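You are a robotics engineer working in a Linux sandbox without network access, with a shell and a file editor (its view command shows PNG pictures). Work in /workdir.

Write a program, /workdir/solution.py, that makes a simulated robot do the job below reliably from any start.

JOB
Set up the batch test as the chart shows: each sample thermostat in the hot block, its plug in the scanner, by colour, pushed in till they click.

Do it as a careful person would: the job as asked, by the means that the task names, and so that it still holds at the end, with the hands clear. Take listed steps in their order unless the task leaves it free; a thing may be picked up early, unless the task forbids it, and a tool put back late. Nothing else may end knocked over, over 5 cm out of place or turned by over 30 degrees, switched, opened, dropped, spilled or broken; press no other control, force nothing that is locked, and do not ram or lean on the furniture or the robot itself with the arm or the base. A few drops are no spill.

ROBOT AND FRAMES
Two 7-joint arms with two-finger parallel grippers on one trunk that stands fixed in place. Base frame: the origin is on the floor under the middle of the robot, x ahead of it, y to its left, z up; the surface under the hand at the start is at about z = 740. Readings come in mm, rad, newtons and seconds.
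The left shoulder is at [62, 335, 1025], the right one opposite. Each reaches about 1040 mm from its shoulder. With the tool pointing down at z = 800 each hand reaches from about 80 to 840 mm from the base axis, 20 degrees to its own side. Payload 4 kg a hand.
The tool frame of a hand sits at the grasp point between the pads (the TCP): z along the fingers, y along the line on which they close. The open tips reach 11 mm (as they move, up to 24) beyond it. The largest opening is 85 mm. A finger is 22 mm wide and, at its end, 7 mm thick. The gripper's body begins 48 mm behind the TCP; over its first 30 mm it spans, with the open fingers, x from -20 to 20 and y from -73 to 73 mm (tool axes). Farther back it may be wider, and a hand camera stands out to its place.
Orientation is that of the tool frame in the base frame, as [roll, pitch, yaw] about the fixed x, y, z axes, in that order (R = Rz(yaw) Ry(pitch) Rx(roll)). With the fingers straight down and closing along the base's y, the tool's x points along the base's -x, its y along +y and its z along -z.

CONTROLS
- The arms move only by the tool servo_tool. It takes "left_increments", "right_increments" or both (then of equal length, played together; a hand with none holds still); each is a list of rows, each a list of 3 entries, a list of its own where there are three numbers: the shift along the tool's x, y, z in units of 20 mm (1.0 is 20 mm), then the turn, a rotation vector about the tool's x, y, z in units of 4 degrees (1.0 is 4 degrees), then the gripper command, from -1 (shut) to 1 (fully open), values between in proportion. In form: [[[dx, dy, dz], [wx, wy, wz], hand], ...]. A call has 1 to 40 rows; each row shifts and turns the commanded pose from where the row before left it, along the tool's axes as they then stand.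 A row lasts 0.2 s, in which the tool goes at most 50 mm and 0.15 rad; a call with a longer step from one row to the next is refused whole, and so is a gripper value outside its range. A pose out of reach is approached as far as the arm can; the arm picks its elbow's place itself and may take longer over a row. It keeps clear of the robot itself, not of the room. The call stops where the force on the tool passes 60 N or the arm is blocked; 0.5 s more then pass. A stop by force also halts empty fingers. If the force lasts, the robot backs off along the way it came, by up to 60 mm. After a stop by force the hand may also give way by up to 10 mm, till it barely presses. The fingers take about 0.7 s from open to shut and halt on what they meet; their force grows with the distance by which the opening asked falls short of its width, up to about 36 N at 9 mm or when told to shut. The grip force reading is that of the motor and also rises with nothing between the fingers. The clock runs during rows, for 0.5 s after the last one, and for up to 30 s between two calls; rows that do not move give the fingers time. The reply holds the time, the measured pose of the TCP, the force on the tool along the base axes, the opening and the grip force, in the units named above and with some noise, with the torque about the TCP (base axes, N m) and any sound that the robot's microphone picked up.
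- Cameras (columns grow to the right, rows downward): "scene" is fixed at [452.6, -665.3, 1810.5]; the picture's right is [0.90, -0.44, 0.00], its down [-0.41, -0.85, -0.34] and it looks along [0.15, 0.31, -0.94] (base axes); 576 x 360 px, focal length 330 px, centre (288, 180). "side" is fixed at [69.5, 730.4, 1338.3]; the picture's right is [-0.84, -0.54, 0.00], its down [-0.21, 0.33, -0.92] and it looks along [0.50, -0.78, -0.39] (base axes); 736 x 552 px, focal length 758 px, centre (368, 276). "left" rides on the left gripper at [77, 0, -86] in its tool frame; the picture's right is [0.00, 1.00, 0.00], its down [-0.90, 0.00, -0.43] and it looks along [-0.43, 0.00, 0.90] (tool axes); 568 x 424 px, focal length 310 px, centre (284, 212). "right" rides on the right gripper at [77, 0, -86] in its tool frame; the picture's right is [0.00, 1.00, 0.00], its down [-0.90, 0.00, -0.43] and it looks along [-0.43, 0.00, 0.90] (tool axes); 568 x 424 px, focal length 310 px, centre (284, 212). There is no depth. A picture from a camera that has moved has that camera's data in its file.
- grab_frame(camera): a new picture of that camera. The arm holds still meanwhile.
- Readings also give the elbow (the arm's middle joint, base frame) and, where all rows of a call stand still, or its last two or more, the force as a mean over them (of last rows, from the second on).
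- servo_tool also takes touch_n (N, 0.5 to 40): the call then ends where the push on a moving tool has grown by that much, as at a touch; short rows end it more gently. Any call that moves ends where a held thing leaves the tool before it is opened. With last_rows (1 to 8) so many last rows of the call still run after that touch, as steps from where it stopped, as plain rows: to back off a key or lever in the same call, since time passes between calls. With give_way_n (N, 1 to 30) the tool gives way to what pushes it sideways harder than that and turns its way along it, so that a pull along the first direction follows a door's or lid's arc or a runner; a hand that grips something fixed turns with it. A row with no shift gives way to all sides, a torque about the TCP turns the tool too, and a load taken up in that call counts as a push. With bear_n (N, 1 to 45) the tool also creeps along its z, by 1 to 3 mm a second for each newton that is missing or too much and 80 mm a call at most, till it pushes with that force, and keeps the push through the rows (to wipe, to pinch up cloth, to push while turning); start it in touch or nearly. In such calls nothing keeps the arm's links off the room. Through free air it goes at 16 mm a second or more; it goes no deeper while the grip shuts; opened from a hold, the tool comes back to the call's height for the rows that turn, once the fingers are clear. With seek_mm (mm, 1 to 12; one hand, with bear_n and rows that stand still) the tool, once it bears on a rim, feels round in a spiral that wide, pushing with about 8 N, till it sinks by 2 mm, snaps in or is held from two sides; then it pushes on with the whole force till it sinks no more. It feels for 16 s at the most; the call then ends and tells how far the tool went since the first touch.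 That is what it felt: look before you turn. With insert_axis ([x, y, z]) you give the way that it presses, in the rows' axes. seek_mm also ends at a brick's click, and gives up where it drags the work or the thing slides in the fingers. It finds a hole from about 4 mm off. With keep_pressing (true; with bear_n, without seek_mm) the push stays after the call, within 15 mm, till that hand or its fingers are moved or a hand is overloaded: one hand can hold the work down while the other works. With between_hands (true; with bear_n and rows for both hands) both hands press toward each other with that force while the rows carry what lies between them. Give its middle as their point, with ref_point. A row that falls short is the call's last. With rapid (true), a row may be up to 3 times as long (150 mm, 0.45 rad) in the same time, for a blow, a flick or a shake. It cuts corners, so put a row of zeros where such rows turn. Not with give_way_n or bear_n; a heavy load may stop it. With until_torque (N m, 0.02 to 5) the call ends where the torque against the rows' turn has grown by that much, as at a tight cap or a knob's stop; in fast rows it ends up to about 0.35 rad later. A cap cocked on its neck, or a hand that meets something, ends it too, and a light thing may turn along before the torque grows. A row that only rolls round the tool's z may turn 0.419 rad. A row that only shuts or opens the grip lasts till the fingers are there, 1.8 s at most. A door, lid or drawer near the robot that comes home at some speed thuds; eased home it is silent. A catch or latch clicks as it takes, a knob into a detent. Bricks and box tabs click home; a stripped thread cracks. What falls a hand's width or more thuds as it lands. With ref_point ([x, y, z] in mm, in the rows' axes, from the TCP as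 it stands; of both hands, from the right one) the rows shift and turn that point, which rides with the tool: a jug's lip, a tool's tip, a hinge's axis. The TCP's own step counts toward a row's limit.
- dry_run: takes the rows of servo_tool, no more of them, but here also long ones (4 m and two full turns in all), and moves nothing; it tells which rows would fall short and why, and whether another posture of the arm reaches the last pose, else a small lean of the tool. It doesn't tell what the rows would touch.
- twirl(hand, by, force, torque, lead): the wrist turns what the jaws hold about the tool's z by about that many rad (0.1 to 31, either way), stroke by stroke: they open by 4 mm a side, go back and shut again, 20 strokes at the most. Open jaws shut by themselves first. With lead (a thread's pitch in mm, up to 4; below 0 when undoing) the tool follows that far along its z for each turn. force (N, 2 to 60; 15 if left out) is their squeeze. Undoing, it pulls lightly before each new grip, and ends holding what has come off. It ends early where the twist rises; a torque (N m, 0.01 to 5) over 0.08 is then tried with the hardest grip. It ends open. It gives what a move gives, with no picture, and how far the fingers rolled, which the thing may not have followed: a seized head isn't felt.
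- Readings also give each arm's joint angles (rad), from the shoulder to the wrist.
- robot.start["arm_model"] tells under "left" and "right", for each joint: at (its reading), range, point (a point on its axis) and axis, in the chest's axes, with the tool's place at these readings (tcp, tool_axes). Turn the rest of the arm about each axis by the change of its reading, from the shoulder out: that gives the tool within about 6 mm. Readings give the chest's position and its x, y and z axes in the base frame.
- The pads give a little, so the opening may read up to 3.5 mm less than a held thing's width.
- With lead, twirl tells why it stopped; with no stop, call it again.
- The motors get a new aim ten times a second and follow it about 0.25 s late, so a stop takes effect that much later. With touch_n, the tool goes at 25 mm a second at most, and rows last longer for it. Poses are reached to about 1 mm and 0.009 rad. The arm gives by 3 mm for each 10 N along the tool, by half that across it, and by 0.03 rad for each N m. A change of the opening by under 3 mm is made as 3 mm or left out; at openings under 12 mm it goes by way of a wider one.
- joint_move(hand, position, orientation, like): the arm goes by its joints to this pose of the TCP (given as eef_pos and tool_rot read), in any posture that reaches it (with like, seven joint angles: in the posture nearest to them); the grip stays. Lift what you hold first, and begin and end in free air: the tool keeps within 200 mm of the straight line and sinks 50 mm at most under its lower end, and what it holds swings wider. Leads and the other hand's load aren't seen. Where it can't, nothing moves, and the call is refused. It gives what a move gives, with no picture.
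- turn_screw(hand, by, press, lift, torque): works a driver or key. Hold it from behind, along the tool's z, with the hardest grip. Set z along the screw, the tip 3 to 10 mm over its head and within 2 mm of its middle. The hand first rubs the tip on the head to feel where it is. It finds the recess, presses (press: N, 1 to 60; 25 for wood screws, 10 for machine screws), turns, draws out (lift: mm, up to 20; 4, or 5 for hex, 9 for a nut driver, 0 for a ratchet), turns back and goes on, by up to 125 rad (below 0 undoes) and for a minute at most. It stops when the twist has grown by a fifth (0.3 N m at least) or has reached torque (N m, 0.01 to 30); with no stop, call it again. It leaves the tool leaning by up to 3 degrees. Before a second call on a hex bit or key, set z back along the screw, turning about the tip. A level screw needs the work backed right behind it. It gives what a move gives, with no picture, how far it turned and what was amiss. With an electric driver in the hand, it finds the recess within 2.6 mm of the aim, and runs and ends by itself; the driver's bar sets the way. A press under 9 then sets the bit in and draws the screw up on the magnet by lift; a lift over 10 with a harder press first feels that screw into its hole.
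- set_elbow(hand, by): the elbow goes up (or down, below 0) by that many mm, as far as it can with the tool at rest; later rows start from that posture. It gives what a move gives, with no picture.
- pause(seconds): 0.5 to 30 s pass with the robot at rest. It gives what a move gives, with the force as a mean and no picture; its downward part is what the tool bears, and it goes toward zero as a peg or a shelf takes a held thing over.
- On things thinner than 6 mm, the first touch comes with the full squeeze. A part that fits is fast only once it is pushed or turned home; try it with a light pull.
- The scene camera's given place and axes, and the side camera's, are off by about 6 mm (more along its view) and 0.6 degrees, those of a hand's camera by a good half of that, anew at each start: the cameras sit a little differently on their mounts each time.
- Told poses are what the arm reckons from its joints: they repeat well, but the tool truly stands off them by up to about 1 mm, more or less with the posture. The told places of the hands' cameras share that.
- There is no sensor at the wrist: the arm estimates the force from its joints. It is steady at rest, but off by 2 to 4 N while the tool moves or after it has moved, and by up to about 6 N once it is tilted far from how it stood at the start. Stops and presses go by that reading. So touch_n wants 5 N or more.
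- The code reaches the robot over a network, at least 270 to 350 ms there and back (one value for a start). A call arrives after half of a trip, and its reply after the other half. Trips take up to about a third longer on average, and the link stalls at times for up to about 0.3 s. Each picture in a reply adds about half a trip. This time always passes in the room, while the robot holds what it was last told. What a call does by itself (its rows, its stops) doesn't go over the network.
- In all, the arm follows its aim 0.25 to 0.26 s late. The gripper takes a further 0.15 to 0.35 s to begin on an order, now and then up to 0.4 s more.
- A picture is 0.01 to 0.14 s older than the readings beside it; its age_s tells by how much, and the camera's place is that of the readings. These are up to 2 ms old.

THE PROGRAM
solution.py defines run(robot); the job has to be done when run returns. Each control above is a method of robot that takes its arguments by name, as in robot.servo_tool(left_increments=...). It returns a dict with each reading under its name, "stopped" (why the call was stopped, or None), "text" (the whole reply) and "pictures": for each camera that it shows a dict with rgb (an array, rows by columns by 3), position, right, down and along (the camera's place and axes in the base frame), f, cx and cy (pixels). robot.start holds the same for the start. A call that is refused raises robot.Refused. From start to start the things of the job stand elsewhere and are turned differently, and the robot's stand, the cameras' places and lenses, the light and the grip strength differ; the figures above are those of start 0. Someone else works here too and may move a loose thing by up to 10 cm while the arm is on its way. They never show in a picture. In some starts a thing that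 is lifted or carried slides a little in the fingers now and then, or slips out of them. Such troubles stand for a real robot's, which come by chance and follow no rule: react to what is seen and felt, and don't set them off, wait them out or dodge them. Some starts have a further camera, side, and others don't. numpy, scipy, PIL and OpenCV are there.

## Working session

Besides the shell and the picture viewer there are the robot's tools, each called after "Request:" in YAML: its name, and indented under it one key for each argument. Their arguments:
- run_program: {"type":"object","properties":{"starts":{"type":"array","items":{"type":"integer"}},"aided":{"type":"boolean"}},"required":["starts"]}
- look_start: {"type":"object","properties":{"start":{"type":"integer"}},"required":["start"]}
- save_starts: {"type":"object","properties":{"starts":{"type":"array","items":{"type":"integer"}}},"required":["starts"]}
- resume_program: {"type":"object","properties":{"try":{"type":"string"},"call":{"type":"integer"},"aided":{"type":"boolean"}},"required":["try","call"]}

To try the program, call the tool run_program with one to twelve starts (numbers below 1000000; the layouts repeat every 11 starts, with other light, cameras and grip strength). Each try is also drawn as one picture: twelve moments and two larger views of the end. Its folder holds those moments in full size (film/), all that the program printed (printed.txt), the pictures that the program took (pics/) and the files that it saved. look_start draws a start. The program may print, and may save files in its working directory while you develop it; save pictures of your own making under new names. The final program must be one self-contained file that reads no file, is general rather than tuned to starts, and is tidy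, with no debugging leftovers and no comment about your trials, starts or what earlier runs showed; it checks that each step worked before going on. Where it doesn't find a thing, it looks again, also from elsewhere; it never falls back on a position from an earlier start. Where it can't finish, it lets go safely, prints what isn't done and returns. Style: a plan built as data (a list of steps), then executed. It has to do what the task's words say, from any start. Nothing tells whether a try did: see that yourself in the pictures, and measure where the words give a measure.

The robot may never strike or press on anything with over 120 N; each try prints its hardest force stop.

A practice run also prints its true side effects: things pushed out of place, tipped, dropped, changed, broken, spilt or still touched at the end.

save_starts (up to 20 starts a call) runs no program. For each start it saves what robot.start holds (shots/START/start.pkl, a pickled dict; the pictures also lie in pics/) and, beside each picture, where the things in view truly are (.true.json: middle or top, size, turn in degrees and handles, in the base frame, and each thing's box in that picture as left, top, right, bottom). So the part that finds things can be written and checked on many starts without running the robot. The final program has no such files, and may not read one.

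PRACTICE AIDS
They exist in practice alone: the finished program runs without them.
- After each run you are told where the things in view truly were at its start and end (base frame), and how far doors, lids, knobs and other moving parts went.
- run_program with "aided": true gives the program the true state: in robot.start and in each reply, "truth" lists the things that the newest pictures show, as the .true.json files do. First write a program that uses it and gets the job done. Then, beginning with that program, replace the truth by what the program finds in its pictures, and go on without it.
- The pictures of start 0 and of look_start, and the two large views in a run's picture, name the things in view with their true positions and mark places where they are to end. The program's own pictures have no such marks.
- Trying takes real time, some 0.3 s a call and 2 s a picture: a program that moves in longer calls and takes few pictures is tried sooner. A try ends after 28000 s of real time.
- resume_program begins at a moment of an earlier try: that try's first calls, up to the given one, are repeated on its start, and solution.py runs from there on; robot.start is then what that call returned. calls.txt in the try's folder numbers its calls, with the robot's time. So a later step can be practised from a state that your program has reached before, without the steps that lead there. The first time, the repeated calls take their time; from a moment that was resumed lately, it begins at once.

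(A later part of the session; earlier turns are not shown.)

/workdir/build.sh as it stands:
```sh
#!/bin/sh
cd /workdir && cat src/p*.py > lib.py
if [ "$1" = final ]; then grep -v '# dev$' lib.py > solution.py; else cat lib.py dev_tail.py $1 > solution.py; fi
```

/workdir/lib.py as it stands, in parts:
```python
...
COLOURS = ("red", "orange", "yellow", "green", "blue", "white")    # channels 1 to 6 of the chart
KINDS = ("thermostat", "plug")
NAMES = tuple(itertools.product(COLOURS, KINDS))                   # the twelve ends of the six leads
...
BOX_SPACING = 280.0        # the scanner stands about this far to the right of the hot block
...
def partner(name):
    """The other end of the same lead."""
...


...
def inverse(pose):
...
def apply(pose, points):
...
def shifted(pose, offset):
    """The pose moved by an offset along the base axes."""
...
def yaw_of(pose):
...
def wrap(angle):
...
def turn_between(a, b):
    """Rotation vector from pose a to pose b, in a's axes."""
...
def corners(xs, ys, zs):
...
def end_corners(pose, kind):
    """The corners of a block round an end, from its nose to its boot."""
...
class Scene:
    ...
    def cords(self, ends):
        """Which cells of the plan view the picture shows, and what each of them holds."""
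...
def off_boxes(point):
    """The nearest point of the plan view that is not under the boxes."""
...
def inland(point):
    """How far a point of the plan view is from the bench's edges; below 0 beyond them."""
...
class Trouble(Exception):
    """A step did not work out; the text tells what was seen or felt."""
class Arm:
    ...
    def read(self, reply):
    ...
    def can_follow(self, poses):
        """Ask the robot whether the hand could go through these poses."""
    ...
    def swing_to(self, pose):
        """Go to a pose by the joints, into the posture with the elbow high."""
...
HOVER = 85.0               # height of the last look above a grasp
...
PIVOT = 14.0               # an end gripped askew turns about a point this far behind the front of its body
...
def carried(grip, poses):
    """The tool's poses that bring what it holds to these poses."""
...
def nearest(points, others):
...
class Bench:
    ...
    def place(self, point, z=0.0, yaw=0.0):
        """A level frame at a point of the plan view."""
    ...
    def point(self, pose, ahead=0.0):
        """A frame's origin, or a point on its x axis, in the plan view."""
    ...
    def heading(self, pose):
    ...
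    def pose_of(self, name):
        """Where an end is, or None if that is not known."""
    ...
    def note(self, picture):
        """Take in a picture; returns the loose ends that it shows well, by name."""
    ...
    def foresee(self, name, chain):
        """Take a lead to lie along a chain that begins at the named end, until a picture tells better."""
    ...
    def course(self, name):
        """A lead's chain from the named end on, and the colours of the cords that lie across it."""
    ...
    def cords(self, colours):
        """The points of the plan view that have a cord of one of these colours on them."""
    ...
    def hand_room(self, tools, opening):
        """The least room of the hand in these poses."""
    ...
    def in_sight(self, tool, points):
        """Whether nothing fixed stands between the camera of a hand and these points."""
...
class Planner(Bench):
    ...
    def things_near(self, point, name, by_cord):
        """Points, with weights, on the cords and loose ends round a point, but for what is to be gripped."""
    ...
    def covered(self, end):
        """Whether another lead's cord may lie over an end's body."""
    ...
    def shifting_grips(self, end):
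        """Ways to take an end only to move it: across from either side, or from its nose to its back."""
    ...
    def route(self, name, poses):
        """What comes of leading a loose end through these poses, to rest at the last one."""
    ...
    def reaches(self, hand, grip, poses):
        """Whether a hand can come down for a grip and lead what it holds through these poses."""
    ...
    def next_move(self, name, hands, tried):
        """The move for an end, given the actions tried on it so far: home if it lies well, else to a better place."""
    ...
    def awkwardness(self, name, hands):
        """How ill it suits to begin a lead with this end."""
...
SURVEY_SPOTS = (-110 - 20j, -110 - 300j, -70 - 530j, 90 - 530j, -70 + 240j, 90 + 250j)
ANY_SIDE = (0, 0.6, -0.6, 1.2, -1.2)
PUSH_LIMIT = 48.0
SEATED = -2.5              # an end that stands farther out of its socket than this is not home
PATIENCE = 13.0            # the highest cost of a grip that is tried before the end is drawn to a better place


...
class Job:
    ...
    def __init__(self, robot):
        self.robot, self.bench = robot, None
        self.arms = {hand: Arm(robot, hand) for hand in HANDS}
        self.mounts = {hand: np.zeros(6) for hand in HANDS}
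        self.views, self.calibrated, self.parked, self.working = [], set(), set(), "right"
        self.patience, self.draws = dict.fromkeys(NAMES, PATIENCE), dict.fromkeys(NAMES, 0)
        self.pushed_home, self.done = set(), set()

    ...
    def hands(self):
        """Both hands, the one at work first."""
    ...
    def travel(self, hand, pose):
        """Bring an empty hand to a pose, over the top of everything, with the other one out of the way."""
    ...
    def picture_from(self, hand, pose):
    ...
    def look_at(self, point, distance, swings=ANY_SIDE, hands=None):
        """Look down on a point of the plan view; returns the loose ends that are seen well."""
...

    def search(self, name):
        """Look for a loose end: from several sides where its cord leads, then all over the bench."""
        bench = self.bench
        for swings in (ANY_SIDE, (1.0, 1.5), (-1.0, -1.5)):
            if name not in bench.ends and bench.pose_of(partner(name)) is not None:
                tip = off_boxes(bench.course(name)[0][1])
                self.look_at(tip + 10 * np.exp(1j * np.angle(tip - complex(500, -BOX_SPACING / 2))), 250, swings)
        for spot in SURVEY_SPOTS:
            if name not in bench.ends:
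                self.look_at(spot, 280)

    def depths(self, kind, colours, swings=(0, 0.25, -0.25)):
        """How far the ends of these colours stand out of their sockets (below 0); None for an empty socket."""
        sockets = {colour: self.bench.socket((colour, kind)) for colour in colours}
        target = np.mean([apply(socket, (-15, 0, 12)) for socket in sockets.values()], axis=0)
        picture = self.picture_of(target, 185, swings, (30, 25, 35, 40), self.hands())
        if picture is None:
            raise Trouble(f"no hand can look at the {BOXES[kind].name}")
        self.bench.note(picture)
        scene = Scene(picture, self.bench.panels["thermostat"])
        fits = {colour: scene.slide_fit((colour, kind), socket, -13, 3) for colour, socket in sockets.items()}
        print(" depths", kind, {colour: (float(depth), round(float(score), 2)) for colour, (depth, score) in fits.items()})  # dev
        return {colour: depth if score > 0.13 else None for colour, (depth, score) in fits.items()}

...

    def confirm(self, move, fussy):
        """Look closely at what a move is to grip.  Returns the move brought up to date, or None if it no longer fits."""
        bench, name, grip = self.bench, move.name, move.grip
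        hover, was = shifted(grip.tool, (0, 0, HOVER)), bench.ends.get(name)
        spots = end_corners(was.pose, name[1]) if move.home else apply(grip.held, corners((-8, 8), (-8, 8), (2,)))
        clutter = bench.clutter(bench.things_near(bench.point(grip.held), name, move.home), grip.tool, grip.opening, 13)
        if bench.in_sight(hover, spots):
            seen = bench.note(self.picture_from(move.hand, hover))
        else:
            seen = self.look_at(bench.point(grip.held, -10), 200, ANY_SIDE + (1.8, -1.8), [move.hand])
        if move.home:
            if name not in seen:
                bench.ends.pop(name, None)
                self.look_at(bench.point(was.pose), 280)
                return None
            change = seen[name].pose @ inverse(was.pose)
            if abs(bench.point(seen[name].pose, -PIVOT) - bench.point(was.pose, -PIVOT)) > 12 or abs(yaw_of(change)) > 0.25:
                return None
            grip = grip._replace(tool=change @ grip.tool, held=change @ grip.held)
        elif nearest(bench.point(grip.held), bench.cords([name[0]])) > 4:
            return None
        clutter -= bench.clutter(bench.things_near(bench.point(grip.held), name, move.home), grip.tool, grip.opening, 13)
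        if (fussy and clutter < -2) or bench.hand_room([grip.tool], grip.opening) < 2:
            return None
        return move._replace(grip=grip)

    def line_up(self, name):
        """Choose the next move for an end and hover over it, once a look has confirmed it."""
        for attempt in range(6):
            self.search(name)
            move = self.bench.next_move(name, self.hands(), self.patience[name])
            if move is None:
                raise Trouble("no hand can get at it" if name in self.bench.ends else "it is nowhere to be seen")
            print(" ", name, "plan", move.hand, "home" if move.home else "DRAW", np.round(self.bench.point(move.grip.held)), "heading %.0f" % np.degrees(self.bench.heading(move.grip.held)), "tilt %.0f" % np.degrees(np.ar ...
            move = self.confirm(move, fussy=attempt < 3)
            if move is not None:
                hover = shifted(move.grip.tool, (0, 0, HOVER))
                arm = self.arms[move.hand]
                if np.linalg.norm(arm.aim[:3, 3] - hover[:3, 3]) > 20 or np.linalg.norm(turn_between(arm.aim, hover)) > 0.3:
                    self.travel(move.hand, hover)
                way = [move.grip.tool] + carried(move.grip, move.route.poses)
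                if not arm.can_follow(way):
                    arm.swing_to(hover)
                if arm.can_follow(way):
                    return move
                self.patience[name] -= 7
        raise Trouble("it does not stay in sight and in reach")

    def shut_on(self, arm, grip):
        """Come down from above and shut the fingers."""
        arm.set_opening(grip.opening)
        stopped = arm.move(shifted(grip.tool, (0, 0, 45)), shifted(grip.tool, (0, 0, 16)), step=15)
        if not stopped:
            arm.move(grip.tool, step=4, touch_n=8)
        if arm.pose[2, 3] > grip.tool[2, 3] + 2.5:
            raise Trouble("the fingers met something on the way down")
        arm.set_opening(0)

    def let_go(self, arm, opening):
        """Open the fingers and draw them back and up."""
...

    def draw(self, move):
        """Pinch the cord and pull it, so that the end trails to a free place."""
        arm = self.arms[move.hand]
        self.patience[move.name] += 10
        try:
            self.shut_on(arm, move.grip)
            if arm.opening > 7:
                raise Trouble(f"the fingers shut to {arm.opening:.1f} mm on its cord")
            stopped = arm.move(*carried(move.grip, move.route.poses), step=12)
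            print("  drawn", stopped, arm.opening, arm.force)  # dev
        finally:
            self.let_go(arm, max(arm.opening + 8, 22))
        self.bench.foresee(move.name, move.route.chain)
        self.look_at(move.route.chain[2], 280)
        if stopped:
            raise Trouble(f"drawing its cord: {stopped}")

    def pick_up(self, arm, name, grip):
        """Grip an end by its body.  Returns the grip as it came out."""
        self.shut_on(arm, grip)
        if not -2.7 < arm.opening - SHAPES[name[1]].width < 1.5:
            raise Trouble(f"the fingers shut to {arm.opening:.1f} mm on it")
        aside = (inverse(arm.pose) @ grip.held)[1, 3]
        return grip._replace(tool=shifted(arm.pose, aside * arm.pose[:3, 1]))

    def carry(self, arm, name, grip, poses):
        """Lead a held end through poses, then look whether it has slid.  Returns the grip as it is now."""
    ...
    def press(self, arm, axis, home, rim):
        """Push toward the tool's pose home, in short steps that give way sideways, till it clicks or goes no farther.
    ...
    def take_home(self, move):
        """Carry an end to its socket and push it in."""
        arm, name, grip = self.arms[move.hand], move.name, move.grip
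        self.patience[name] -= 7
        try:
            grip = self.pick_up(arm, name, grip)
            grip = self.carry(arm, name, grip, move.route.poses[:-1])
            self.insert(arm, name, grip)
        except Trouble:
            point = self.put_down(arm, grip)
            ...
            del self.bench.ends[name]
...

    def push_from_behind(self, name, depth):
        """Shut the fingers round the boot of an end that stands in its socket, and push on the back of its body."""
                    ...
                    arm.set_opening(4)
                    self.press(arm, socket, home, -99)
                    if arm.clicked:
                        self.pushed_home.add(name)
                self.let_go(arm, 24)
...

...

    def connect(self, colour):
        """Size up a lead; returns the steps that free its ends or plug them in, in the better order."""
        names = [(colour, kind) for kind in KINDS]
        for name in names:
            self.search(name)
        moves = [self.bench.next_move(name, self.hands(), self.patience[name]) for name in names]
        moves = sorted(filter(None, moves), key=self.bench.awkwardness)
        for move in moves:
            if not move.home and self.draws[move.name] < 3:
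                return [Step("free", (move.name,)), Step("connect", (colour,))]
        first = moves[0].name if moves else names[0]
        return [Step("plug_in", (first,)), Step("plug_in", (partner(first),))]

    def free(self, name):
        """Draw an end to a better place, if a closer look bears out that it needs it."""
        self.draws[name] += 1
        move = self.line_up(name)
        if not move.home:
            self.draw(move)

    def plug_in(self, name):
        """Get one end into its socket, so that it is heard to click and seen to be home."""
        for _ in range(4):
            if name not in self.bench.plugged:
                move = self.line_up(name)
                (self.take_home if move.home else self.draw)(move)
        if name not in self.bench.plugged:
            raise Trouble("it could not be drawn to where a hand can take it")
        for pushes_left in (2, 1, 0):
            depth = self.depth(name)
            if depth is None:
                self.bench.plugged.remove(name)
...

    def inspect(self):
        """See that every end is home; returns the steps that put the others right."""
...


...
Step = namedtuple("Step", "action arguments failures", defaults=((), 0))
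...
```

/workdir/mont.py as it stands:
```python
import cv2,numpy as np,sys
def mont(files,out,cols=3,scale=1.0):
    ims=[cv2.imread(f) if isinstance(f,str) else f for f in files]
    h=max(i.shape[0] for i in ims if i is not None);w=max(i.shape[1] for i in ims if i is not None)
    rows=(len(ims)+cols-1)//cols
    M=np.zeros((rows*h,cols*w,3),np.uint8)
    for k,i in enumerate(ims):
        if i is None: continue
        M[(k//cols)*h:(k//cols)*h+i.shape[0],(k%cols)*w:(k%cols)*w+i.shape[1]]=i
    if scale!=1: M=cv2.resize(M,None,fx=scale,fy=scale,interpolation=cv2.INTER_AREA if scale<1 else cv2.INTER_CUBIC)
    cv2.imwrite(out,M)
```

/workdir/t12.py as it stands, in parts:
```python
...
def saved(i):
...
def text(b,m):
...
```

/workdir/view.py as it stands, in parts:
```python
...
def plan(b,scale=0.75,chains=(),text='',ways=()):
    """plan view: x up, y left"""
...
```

```bash
cd /workdir && cat t12.py && cat view.py && cat dl.sh && ls v runs
```

```text
"""simulate the planner on the surveyed layouts"""
from view import *
import time
def saved(i):
    panels,ends,cells=pickle.load(open(f'v/bench{i}.pkl','rb')); b=Planner(panels['thermostat']); b.panels=panels; b.ends={k:End(*v) for k,v in ends.items()}; b.cells=cells; return b
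def text(b,m):
    name=m.name
    s='%s%s:%s%.0f'%(name[0][0],name[1][0],m.hand[0].upper(),np.degrees(np.arccos(-m.grip.tool[2,2])))
    if name in b.ends:
        sw=np.degrees(wrap(yaw_of(m.grip.tool)-yaw_of(b.ends[name].pose))); s+=('' if abs(sw)<1 else 'sw%.0f'%sw)
    s+='(%.0f,%.1f)'%(m.grip.cost,m.route.cost)
    return s if m.action=='take_home' else '[%s %s]'%(m.action.upper(),s)
def show(b,m): return plan(b,0.6,[(m.name[0],m.route.chain)],text(b,m),[[b.point(m.grip.held)]+[b.point(p) for p in m.route.poses]])
if __name__=='__main__':
  for i in [int(a) for a in sys.argv[1:] if a.isdigit()] or range(11):
    b=saved(i); hands=['right','left']; t0=time.time(); out=[]; todo=list(COLOURS); ims=[]
    while todo:
        c=min(todo,key=b.untimeliness); todo.remove(c)
        for name in sorted([(c,k) for k in KINDS],key=lambda n:b.awkwardness(n,hands)):
          tried=[]
          for _ in range(4):
            m=b.next_move(name,hands,tried)
            if m is None: out.append('!!'+name[0][0]+name[1][0]); break
            tried.append(m.action); hands.sort(key=lambda h:h!=m.hand); ims.append(show(b,m)); out.append(text(b,m))
            if m.action=='take_home': b.plugged.add(name); del b.ends[name]
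            b.foresee(name,m.route.chain)
            if m.action=='take_home': break
    print(i,'%.0fs'%(time.time()-t0),' '.join(out)); mont(ims,f'v/sim{i}.png',3)
"""view.py RUN n n n ... [--raw] [--crop] : montage of logged pictures with detections"""
from lib import *
import pickle,sys,glob
from mont import mont
np.set_printoptions(precision=1,suppress=True,linewidth=170)
def load(run,n):
    p=pickle.load(open(glob.glob(f'runs/{run}/p{n:03d}.pkl')[0],'rb')); p['rgb']=cv2.imdecode(p['rgb'],1); return p
def log(run): return pickle.load(open(glob.glob(f'runs/{run}/log.pkl')[0],'rb'))
def picture(run,n,L=None):
    p=load(run,n); h=p['hand']; L=L or log(run)
    if h not in HANDS: return Picture(p),p
    st=[e[4] for e in L[:n] if h+'_eef_pos' in e[4]][-1]
    pic=Picture(p,frame(st[h+'_eef_pos'],Rotation.from_euler('xyz',st[h+'_tool_rot']).as_matrix()),st[h+'_opening'])
    if 'job' in p: pic.correct(p['job']['mounts'][h])
    return pic,p
def numbers(run): return sorted(int(f.split('/')[-1][1:-4]) for f in glob.glob(f'runs/{run}/p[0-9]*.pkl'))
def draw(pic,ends,sc=None):
    im=pic.rgb[...,::-1].astype(np.uint8).copy()
    for e in ends:
        s=SHAPES[e.name[1]]
        q=pic.project(apply(e.pose,[(-s.length,-s.width/2,s.height/2),(0,-s.width/2,s.height/2),(s.nose,0,0),(0,s.width/2,s.height/2),(-s.length,s.width/2,s.height/2)]))
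        cv2.polylines(im,[(q*16).astype(np.int32)],True,(255,0,255),1,cv2.LINE_AA,4)
        cv2.putText(im,'%s%s %.2f'%(e.name[0][0],e.name[1][0],e.score),tuple((q[2]+[6,6]).astype(int)),0,.4,(0,255,255))
    return im
def bench_of(p):
    b=Planner(p['job']['panels']['thermostat']); b.panels=p['job']['panels']; b.plugged=set(p['job']['plugged']); return b
PAINT=np.array([(40,40,230),(30,130,250),(40,220,240),(60,200,40),(230,110,40),(255,255,255),(40,40,40),(95,110,95)],np.uint8)
def plan(b,scale=0.75,chains=(),text='',ways=()):
    """plan view: x up, y left"""
    im=PAINT[b.cells].transpose(1,0,2)[::-1,::-1].copy()
    k=2; im=cv2.resize(im,None,fx=k,fy=k,interpolation=cv2.INTER_NEAREST)
    def px(z):
        z=np.asarray(z); o=(PLAN_VIEW[-1,-1]-z)/CELL; return (np.stack([o.imag+.5,o.real+.5],-1)*k*16).astype(np.int32)
    def line(z,c,closed=False,t=1): cv2.polylines(im,[px(z)],closed,tuple(int(v) for v in c),t,cv2.LINE_AA,4)
    for kind in KINDS:
        bx=BOXES[kind]; o=b.point(b.panels[kind]); line(o+np.array([-1j*bx.half_width,1j*bx.half_width,bx.depth+1j*bx.half_width,bx.depth-1j*bx.half_width]),(0,0,0),True,2)
    for name in NAMES:
        pose=b.pose_of(name)
        if pose is None: continue
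        s=SHAPES[name[1]]; z=b.point(pose)+np.exp(1j*b.heading(pose))*np.array([-s.length-.5j*s.width,-.5j*s.width,s.nose,.5j*s.width,-s.length+.5j*s.width])
        cv2.fillPoly(im,[px(z)],tuple(int(v) for v in PAINT[COLOURS.index(name[0])]),cv2.LINE_AA,4); line(z,(0,0,0) if name[1]=='plug' else (200,200,200),True,2)
    for c,ch in chains:
        for q in px(ch): cv2.circle(im,tuple(int(v) for v in q),3*16,tuple(int(v) for v in PAINT[COLOURS.index(c)]),1,cv2.LINE_AA,4)
    for w in ways: line(w,(255,0,255),False,1)
    im=cv2.resize(im,None,fx=scale/2*1,fy=scale/2*1,interpolation=cv2.INTER_AREA)
    cv2.putText(im,text,(5,14),0,.45,(255,255,255)); return im
if __name__=='__main__':
    run=sys.argv[1]; out=[]; L=log(run)
    for n in [int(a) for a in sys.argv[2:] if a.isdigit()]:
        pic,p=picture(run,n,L)
        if '--raw' in sys.argv: im=pic.rgb[...,::-1].astype(np.uint8).copy()
        else:
            b=bench_of(p); b.note(pic); im=draw(pic,b.ends.values())
        if '--crop' in sys.argv: im=cv2.resize(im[130:342,142:426],None,fx=2,fy=2,interpolation=cv2.INTER_CUBIC)
        cv2.putText(im,'%d %s'%(n,p['names'][1]),(5,15),0,.5,(255,255,255)); out.append(im)
    mont(out,'v/a.png',3 if len(out)!=4 else 2)
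#!/bin/sh
# compact log
grep -v '^   push\| picture \|^ order Step(action=.plug_in\|snap$\|dry_run fly\|joint_move\|^ calibration' runs/$1/dev.txt | sed "s/('\([a-z]\)[a-z]*', '\([tp]\)[a-z]*')/\1\2/g; s/Step(action=//; s/arguments=//; s/; the commanded pose is now the measured one//; s/  */ /g" | cut -c1-${2:-170}
runs:
002_start0
003_start0
004_start0
006_start0
007_start0
007_start7
008_start12
008_start13
008_start16
008_start17
008_start20
008_start21
009_start3
009_start4
009_start8
010_start4
010_start8
011_start4
012_start4

v:
a.png
b.png
bench0.pkl
bench1.pkl
bench10.pkl
bench2.pkl
bench3.pkl
bench4.pkl
bench5.pkl
bench6.pkl
bench7.pkl
bench8.pkl
bench9.pkl
c.png
d.png
scene.png
side.png
sim0.png
sim1.png
sim10.png
sim2.png
sim3.png
sim4.png
sim5.png
sim6.png
sim7.png
sim8.png
sim9.png
```

View /workdir/start0/pics/000_scene.png

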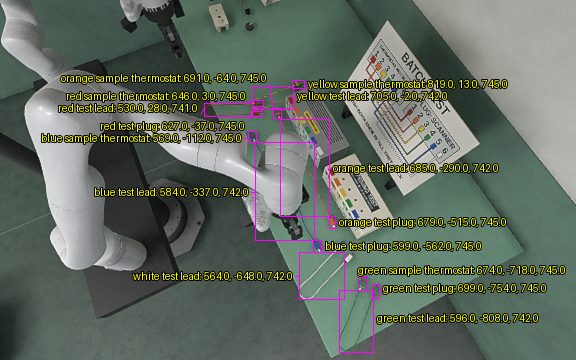

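```bash
cd /workdir && cat > t14.py <<'EOF'
from t12 import *
def why(b,name,hands):
    end=b.ends[name]
    gs=b.shifting_grips(end)
    print('   ',name,'at',np.round(b.point(end.pose)),'head %.0f'%np.degrees(b.heading(end.pose)),'covered',b.covered(end),'n grips',len(gs))
    for g in gs[:8]:
        print('      cost %.1f width %.0f tilt %.0f swing %.0f room %.0f'%(g.cost,g.width,np.degrees(np.arccos(-g.tool[2,2])),np.degrees(wrap(yaw_of(g.tool)-yaw_of(end.pose))),b.hand_room([g.tool],g.opening)),[b.reaches(h,g,[]) for h in hands])
for i in [int(a) for a in sys.argv[1:]]:
    b=saved(i); hands=['right','left']; todo=list(COLOURS); print('layout',i); ims=[]
    while todo:
        c=min(todo,key=b.untimeliness); todo.remove(c)
        for name in sorted([(c,k) for k in KINDS],key=lambda n:b.awkwardness(n,hands)):
          tried=[]
          for _ in range(4):
            m=b.next_move(name,hands,tried)
            if m is None: print('!!',name); break
            if m.action=='draw' or m.grip.cost>11: print(text(b,m)); why(b,name,hands); ims.append(plan(b,1.0,[(m.name[0],m.route.chain)],text(b,m),[[b.point(m.grip.held)]+[b.point(p) for p in m.route.poses]]))
            tried.append(m.action); hands.sort(key=lambda h:h!=m.hand)
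            if m.action=='take_home': b.plugged.add(name); del b.ends[name]
            b.foresee(name,m.route.chain)
            if m.action=='take_home': break
    if ims: mont(ims,f'v/why{i}.png',2)
EOF
time python t14.py 0 3 4 8
```

```text
layout 0
rt:R20(12,0.1)
    ('red', 'thermostat') at (-72+198j) head -22 covered True n grips 22
      cost 0.5 width 34 tilt 12 swing -90 room 53 [False, True]
      cost 0.7 width 34 tilt 12 swing 90 room 31 [True, True]
      cost 1.0 width 34 tilt 12 swing -90 room 57 [False, True]
      cost 1.1 width 34 tilt 25 swing -90 room 63 [False, True]
      cost 1.4 width 34 tilt 35 swing 90 room 32 [True, False]
      cost 1.4 width 34 tilt 35 swing -90 room 68 [False, True]
      cost 1.5 width 18 tilt 25 swing 0 room 69 [True, True]
      cost 1.6 width 34 tilt 25 swing 90 room 31 [True, True]
[DRAW yp:R10sw10(0,1.0)]
    ('yellow', 'plug') at (99+165j) head -5 covered False n grips 4
      cost 0.5 width 34 tilt 12 swing -90 room 14 [False, False]
      cost 1.0 width 34 tilt 12 swing -90 room 15 [False, False]
      cost 1.1 width 34 tilt 25 swing -90 room 26 [False, False]
      cost 1.4 width 34 tilt 35 swing -90 room 26 [False, False]
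layout 3
[DRAW rt:R25sw17(1,4.8)]
    ('red', 'thermostat') at (145+191j) head -17 covered False n grips 16
      cost 0.5 width 18 tilt 12 swing 0 room 8 [False, False]
      cost 0.5 width 18 tilt 12 swing -180 room 14 [False, False]
      cost 0.5 width 34 tilt 12 swing -90 room 16 [False, False]
      cost 1.0 width 34 tilt 12 swing -90 room 21 [False, False]
      cost 1.0 width 18 tilt 25 swing 0 room 13 [False, False]
      cost 1.1 width 34 tilt 25 swing -90 room 42 [False, False]
      cost 1.4 width 18 tilt 35 swing 0 room 15 [False, False]
      cost 1.4 width 34 tilt 35 swing -90 room 62 [False, False]
[DRAW rp:R40sw6(6,4.2)]
    ('red', 'plug') at (132+148j) head -20 covered False n grips 3
      cost 1.0 width 34 tilt 12 swing -90 room 6 [False, False]
      cost 1.1 width 34 tilt 25 swing -90 room 13 [False, False]
      cost 1.4 width 34 tilt 35 swing -90 room 22 [False, False]
layout 4
[DRAW rp:L40sw-62(2,4.3)]
    ('red', 'plug') at (131+157j) head 32 covered False n grips 10
      cost 0.5 width 13 tilt 12 swing 180 room 5 [False, False]
      cost 1.0 width 13 tilt 25 swing 180 room 10 [False, False]
      cost 1.4 width 13 tilt 35 swing 180 room 10 [False, False]
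      cost 1.8 width 13 tilt 45 swing 180 room 10 [False, False]
      cost 2.0 width 13 tilt 12 swing 180 room 5 [False, False]
      cost 2.2 width 13 tilt 55 swing 180 room 10 [False, False]
      cost 2.5 width 13 tilt 25 swing 180 room 9 [False, False]
      cost 2.9 width 13 tilt 35 swing 180 room 9 [False, False]
wt:R30sw40(11,0.0)
    ('white', 'thermostat') at (60-436j) head 2 covered False n grips 4
      cost 3.2 width 34 tilt 12 swing 90 room 15 [False, False]
      cost 3.6 width 34 tilt 25 swing 90 room 30 [False, False]
      cost 3.7 width 34 tilt 12 swing 90 room 17 [False, False]
      cost 3.9 width 34 tilt 35 swing 90 room 29 [False, False]
layout 8
[DRAW rp:R40sw-50(3,3.3)]
    ('red', 'plug') at (76+171j) head 25 covered False n grips 8
      cost 1.8 width 13 tilt 45 swing -180 room 5 [False, False]
      cost 2.2 width 13 tilt 55 swing -180 room 8 [False, False]
      cost 3.1 width 34 tilt 35 swing -90 room 17 [False, False]
      cost 3.3 width 13 tilt 45 swing -180 room 7 [False, False]
      cost 3.6 width 34 tilt 25 swing -90 room 18 [False, False]
      cost 3.7 width 13 tilt 55 swing -180 room 10 [False, False]
      cost 4.0 width 34 tilt 12 swing -90 room 14 [False, False]
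      cost 4.0 width 34 tilt 12 swing -90 room 14 [False, False]
[DRAW yt:R40sw92(2,2.5)]
    ('yellow', 'thermostat') at (149+313j) head -36 covered False n grips 26
      cost 0.5 width 18 tilt 12 swing 0 room 143 [False, False]
      cost 0.5 width 18 tilt 12 swing -180 room 115 [False, False]
      cost 0.5 width 34 tilt 12 swing 90 room 111 [False, False]
      cost 0.5 width 34 tilt 12 swing -90 room 113 [False, False]
      cost 1.0 width 34 tilt 12 swing 90 room 107 [False, False]
      cost 1.0 width 34 tilt 12 swing -90 room 117 [False, False]
      cost 1.0 width 18 tilt 25 swing 0 room 155 [False, False]
      cost 1.0 width 18 tilt 25 swing -180 room 69 [False, False]
yt:R35(26,0.0)
    ('yellow', 'thermostat') at (36+324j) head 19 covered False n grips 28
      cost 0.5 width 34 tilt 12 swing 90 room 115 [False, False]
      cost 0.5 width 34 tilt 12 swing -90 room 113 [False, False]
      cost 1.0 width 34 tilt 12 swing -90 room 118 [False, False]
      cost 1.1 width 34 tilt 25 swing -90 room 143 [False, False]
      cost 1.4 width 34 tilt 35 swing -90 room 164 [False, False]
      cost 3.1 width 34 tilt 25 swing 90 room 80 [False, False]
      cost 3.4 width 34 tilt 35 swing 90 room 48 [False, False]
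      cost 5.2 width 34 tilt 12 swing 90 room 111 [False, False]
real	0m49.136s
user	0m48.664s
sys	0m0.636s
```

```bash
cd /workdir && python - <<'EOF'
import cv2,numpy as np
from mont import mont
ims=[]
for i in (0,3,4,8):
    ims.append(cv2.imread(f'v/why{i}.png')); print(ims[-1].shape)
h=max(im.shape[1] for im in ims)
out=np.vstack([np.pad(im,((0,0),(0,h-im.shape[1]),(0,0))) for im in ims])
cv2.imwrite('v/a.png',out); print(out.shape)
EOF
```

```text
(360, 1654, 3)
(360, 1654, 3)
(360, 1654, 3)
(720, 1654, 3)
(1800, 1654, 3)
```

View /workdir/v/a.png

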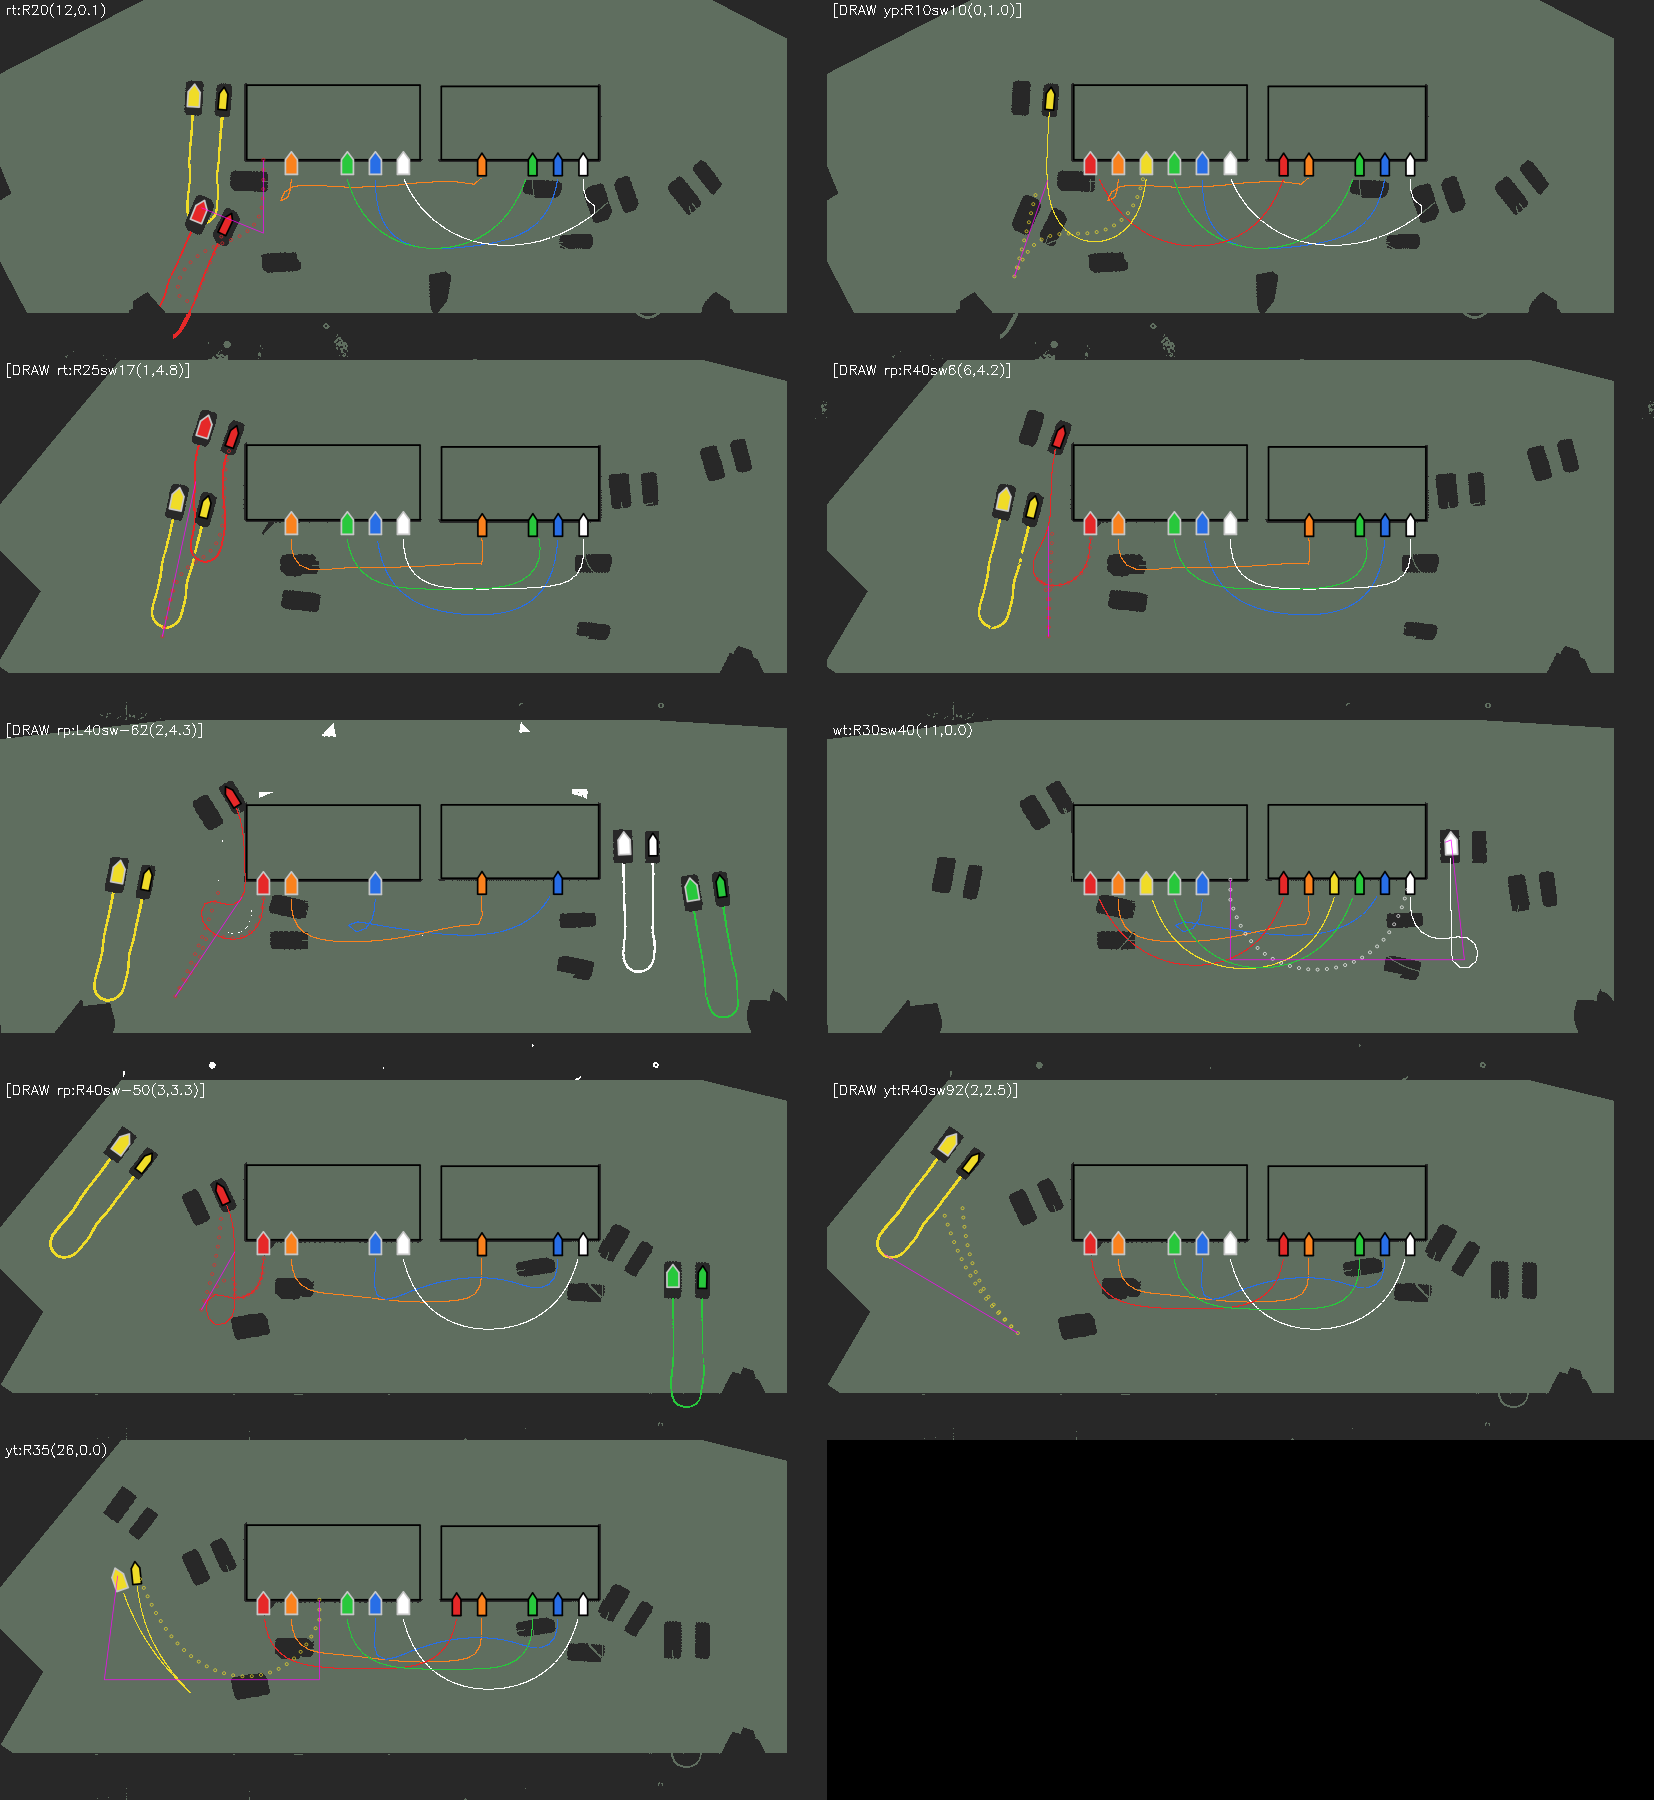

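```bash
cd /workdir && python - <<'EOF'
import re
s=open('src/p5_job.py').read()
def rep(a,b):
    global s
    assert s.count(a)==1,(s.count(a),a)
    s=s.replace(a,b)
def between(a,b,new):
    global s
    i=s.index(a); j=s.index(b,i)
    s=s[:i]+new+s[j:]
rep('''SEATED = -2.5              # an end that stands farther out of its socket than this is not home
PATIENCE = 13.0            # the highest cost of a grip that is tried before the end is drawn to a better place
''','''SEATED = -1.8              # an end that stands farther out of its socket than this is not home
''')
rep('''        self.patience, self.draws = dict.fromkeys(NAMES, PATIENCE), dict.fromkeys(NAMES, 0)
''','''        self.tried = {name: [] for name in NAMES}
''')
between('    def search(self, name):','    def depths(','''    def search(self, name):
        """Look for a loose end: from several sides where its cord leads, then all over the bench."""
        bench = self.bench
        for swings in (ANY_SIDE, (1.0, 1.5), (-1.0, -1.5)):
            if name not in bench.ends and bench.pose_of(partner(name)) is not None:
                chain = bench.course(name)[0]
                tip = off_boxes(next((point for point in chain[1:] if inland(point) > 0), chain[-1]))
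                self.look_at(tip + 10 * np.exp(1j * np.angle(tip - complex(500, -BOX_SPACING / 2))), 250, swings)
                if name not in bench.ends and inland(chain[0]) < -20 and inland(bench.course(name)[0][0]) < -20:
                    return         # it hangs over the edge
        for spot in SURVEY_SPOTS:
            if name not in bench.ends:
                self.look_at(spot, 280)

''')
between('    def confirm(self, move, fussy):','    def shut_on(','''    def confirm(self, move, fussy):
        """Look closely at what a move is to grip.  Returns the move brought up to date, or None if it no longer fits."""
        bench, name, grip, by_cord = self.bench, move.name, move.grip, move.action == "draw"
        hover, was, point = shifted(grip.tool, (0, 0, HOVER)), bench.ends.get(name), bench.point(grip.held)
        clutter = bench.clutter(bench.things_near(point, name, by_cord), grip)
        if bench.in_sight(hover, apply(grip.held, corners((-8, 8), (-8, 8), (2,))) if by_cord else end_corners(was.pose, name[1])):
            seen = bench.note(self.picture_from(move.hand, hover))
        else:
            seen = self.look_at(bench.point(grip.held, -10), 200, ANY_SIDE + (1.8, -1.8), [move.hand])
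        if by_cord:
            cord = bench.cords([name[0]])
            gap = nearest(point, cord)
            if gap > 12:
                return None
            change = bench.place(cord[np.abs(cord - point) < gap + 2].mean()) @ inverse(bench.place(point))
        elif name in seen:
            change = seen[name].pose @ inverse(was.pose)
            if abs(bench.point(seen[name].pose, -PIVOT) - bench.point(was.pose, -PIVOT)) > 12 or abs(yaw_of(change)) > 0.25:
                return None
        else:
            bench.ends.pop(name, None)
            self.look_at(bench.point(was.pose), 280)
            self.search(name)
            return None
        grip = grip._replace(tool=change @ grip.tool, held=change @ grip.held)
        if fussy and bench.clutter(bench.things_near(point, name, by_cord), grip) > clutter + 2:
            return None
        return move._replace(grip=grip) if bench.hand_room([grip.tool], grip.opening) > 2 else None

    def line_up(self, name):
        """Choose the next move for an end and hover over it, once a look has confirmed it."""
        self.search(name)
        for attempt in range(6):
            move = self.bench.next_move(name, self.hands(), self.tried[name])
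            if move is None:
                raise Trouble("no hand can get at it" if name in self.bench.ends else "it is nowhere to be seen")
            print(" ", name, "plan", move.hand, move.action, np.round(self.bench.point(move.grip.held)), "heading %.0f" % np.degrees(self.bench.heading(move.grip.tool)), "tilt %.0f" % np.degrees(np.arccos(-move.grip.tool[2, 2])), "opening %.0f cost %.1f route %.2f" % (move.grip.opening, move.grip.cost, move.route.cost), np.round([self.bench.point(p) for p in move.route.poses[1:-1]][:3]), "z %.0f" % (move.route.poses[1][2, 3] - 740))  # dev
            move = self.confirm(move, fussy=attempt < 3)
            if move is not None:
                hover = shifted(move.grip.tool, (0, 0, HOVER))
                arm = self.arms[move.hand]
                if np.linalg.norm(arm.aim[:3, 3] - hover[:3, 3]) > 20 or np.linalg.norm(turn_between(arm.aim, hover)) > 0.3:
                    self.travel(move.hand, hover)
                way = [move.grip.tool] + carried(move.grip, move.route.poses)
                if not arm.can_follow(way):
                    arm.swing_to(hover)
                self.tried[name].append(move.action)
                if arm.can_follow(way):
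                    return move
        raise Trouble("it does not stay in sight and in reach")

''')
between('    def draw(self, move):','    def pick_up(','''    def relay(self, move, least, most):
        """Shut the fingers to between two openings, lead what they hold along the move's route, and let go."""
        arm, way = self.arms[move.hand], carried(move.grip, move.route.poses)
        try:
            self.shut_on(arm, move.grip)
            if not least <= arm.opening < most:
                raise Trouble(f"the fingers shut to {arm.opening:.1f} mm")
            stopped = arm.move(*way[:-1], step=10, touch_n=9)
            print("  relaid", stopped, arm.opening, arm.force)  # dev
            if not stopped:
                arm.move(way[-1], step=5, touch_n=7)
                self.bench.foresee(move.name, move.route.chain)
        finally:
            self.let_go(arm, max(arm.opening + 12, 16))
            self.look_at(move.route.chain[2], 280)
        if stopped:
            raise Trouble(f"moving it to a better place: {stopped}")

    def draw(self, move):
        """Pinch the cord and pull it, so that the end trails to a free place."""
        self.relay(move, -np.inf, 7)

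    def shift(self, move):
        """Lift an end a little by its body and lay it in a free place."""
        self.relay(move, 8, move.grip.width + 3)

''')
rep('''        self.patience[name] -= 7
        try:
            grip = self.pick_up(arm, name, grip)
            grip = self.carry(arm, name, grip, move.route.poses[:-1])''','''        try:
            grip = self.pick_up(arm, name, grip)
            grip = self.carry(arm, name, grip, move.route.poses[:-1])''')
rep('''                    self.press(arm, socket, home, -99)
                    if arm.clicked:
                        self.pushed_home.add(name)''','''                    if self.press(arm, socket, home, -99) > -3 or arm.clicked:
                        self.pushed_home.add(name)''')
between('    def connect(self, colour):','    def inspect(','''    def connect(self, colour):
        """Size up a lead; returns the steps that plug in its two ends, in the better order."""
        names = [(colour, kind) for kind in KINDS]
        for name in names:
            self.search(name)
        if all(name not in self.bench.ends for name in names):
            raise Trouble("the lead is nowhere to be seen")
        return [Step("plug_in", (name,)) for name in sorted(names, key=lambda name: self.bench.awkwardness(name, self.hands()))]

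    def plug_in(self, name):
        """Get one end into its socket, so that it is heard to click and seen to be home."""
        for _ in range(4):
            if name not in self.bench.plugged:
                move = self.line_up(name)
                getattr(self, move.action)(move)
        if name not in self.bench.plugged:
            raise Trouble("it could not be brought to where a hand can take it")
        for pushes in range(3):
            depth = self.depth(name)
            if depth is None:
                self.bench.plugged.remove(name)
                self.pushed_home.discard(name)
                raise Trouble("it did not stay in its socket")
            if name in self.pushed_home and depth > SEATED - 0.5 * pushes:
                self.done.add(name)
                return
            if pushes < 2:
                self.push_from_behind(name, depth)
        raise Trouble("it does not go home")

''')
open('src/p5_job.py','w').write(s)
EOF
./build.sh && python -c "import solution" && python -m pyflakes lib.py 2>/dev/null | head
```

```text
(no output)
```

Request:
run_program:
  starts: [8,3]

```text
start 8: the program ran to its end; ended at 683 s after 439 calls; force stops 0; side effects: none; picture: runs/013_start8/film.png
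truly, at the start (base frame, mm): red test lead middle [741.0, -212.0, 742.0]; red sample thermostat middle [842.0, -258.0, 745.0], turned -110.0 degrees; red test plug middle [825.0, -298.0, 745.0], turned -110.0 degrees; orange test lead middle [484.0, -419.0, 742.0]; orange sample thermostat middle [652.0, -271.0, 745.0], turned -46.0 degrees; orange test plug middle [330.0, -584.0, 745.0], turned 132.0 degrees; yellow test lead middle [946.0, -138.0, 742.0]; yellow sample thermostat middle [982.0, -247.0, 745.0], turned -172.0 degrees; yellow test plug middle [939.0, -251.0, 745.0], turned -172.0 degrees; green test lead middle [160.0, -622.0, 742.0]; green sample thermostat middle [258.0, -689.0, 745.0], turned -135.0 degrees; green test plug middle [226.0, -718.0, 745.0], turned -135.0 degrees; blue test lead middle [533.0, -371.0, 742.0]; blue sample thermostat middle [659.0, -185.0, 745.0], turned -35.0 degrees; blue test plug middle [408.0, -557.0, 745.0], turned 146.0 degrees; white test lead middle [275.0, -582.0, 742.0]
truly, at the end (base frame, mm): red test lead middle [699.0, -238.0, 748.0]; red sample thermostat middle [728.0, -290.0, 785.0], turned -135.0 degrees; red test plug middle [825.0, -298.0, 745.0], turned -110.0 degrees; orange test lead middle [535.0, -387.0, 757.0]; orange sample thermostat middle [699.0, -319.0, 785.0], turned -135.0 degrees; orange test plug middle [495.0, -520.0, 785.0], turned -135.0 degrees; yellow test lead middle [513.0, -400.0, 765.0]; yellow sample thermostat middle [669.0, -349.0, 785.0], turned -135.0 degrees; yellow test plug middle [468.0, -547.0, 785.0], turned -135.0 degrees; green test lead middle [494.0, -431.0, 771.0]; green sample thermostat middle [639.0, -379.0, 785.0], turned -135.0 degrees; green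 test plug middle [441.0, -574.0, 785.0], turned -135.0 degrees; blue test lead middle [466.0, -433.0, 754.0]; blue sample thermostat middle [609.0, -408.0, 785.0], turned -135.0 degrees; blue test plug middle [414.0, -601.0, 785.0], turned -135.0 degrees; white test lead middle [445.0, -489.0, 771.0]
plug_in yellow thermostat: the fingers shut to 0.0 mm on it
plug_in red plug: no hand can get at it
plug_in red plug: no hand can get at it
plug_in red plug: no hand can get at it
plug_in red plug: no hand can get at it
plug_in red plug: no hand can get at it
plug_in red plug: no hand can get at it
Not done: red plug

start 3: the program ran to its end; ended at 881 s after 577 calls; force stops 0; side effects: none; picture: runs/013_start3/film.png
truly, at the start (base frame, mm): red test lead middle [802.0, -247.0, 742.0]; red sample thermostat middle [892.0, -329.0, 745.0], turned -153.0 degrees; red test plug middle [852.0, -347.0, 745.0], turned -153.0 degrees; orange test lead middle [491.0, -441.0, 742.0]; orange sample thermostat middle [648.0, -279.0, 745.0], turned -44.0 degrees; orange test plug middle [333.0, -603.0, 745.0], turned 136.0 degrees; yellow test lead middle [765.0, -139.0, 742.0]; yellow sample thermostat middle [843.0, -223.0, 745.0], turned -148.0 degrees; yellow test plug middle [805.0, -245.0, 745.0], turned -148.0 degrees; green test lead middle [208.0, -795.0, 742.0]; green sample thermostat middle [321.0, -832.0, 745.0], turned -118.0 degrees; green test plug middle [298.0, -869.0, 745.0], turned -118.0 degrees; blue test lead middle [435.0, -386.0, 742.0]; blue sample thermostat middle [610.0, -242.0, 745.0], turned -50.0 degrees; blue test plug middle [261.0, -529.0, 745.0], turned 129.0 degrees; white test lead middle [287.0, -652.0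, 742.0]
truly, at the end (base frame, mm): red test lead middle [602.0, -348.0, 772.0]; red sample thermostat middle [728.0, -290.0, 785.0], turned -135.0 degrees; red test plug middle [522.0, -493.0, 785.0], turned 45.0 degrees; orange test lead middle [535.0, -405.0, 756.0]; orange sample thermostat middle [698.0, -319.0, 785.0], turned -134.0 degrees; orange test plug middle [495.0, -520.0, 785.0], turned -135.0 degrees; yellow test lead middle [530.0, -402.0, 766.0]; yellow sample thermostat middle [669.0, -349.0, 785.0], turned -135.0 degrees; yellow test plug middle [467.0, -546.0, 785.0], turned -135.0 degrees; green test lead middle [498.0, -436.0, 763.0]; green sample thermostat middle [639.0, -379.0, 785.0], turned -135.0 degrees; green test plug middle [441.0, -574.0, 785.0], turned -135.0 degrees; blue test lead middle [459.0, -456.0, 754.0]; blue sample thermostat middle [609.0, -409.0, 785.0], turned -134.0 degrees; blue test plug middle [414.0, -601.0, 784.0], turned -134.0 degrees; white test lead middle [457.0, -485.0, 771.0]
plug_in red thermostat: it is nowhere to be seen
plug_in red thermostat: it is nowhere to be seen
plug_in red thermostat: it is nowhere to be seen
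plug_in red plug: the fingers met something on the way down
INSPECT blue plug -2.25
All twelve ends are plugged in.
```

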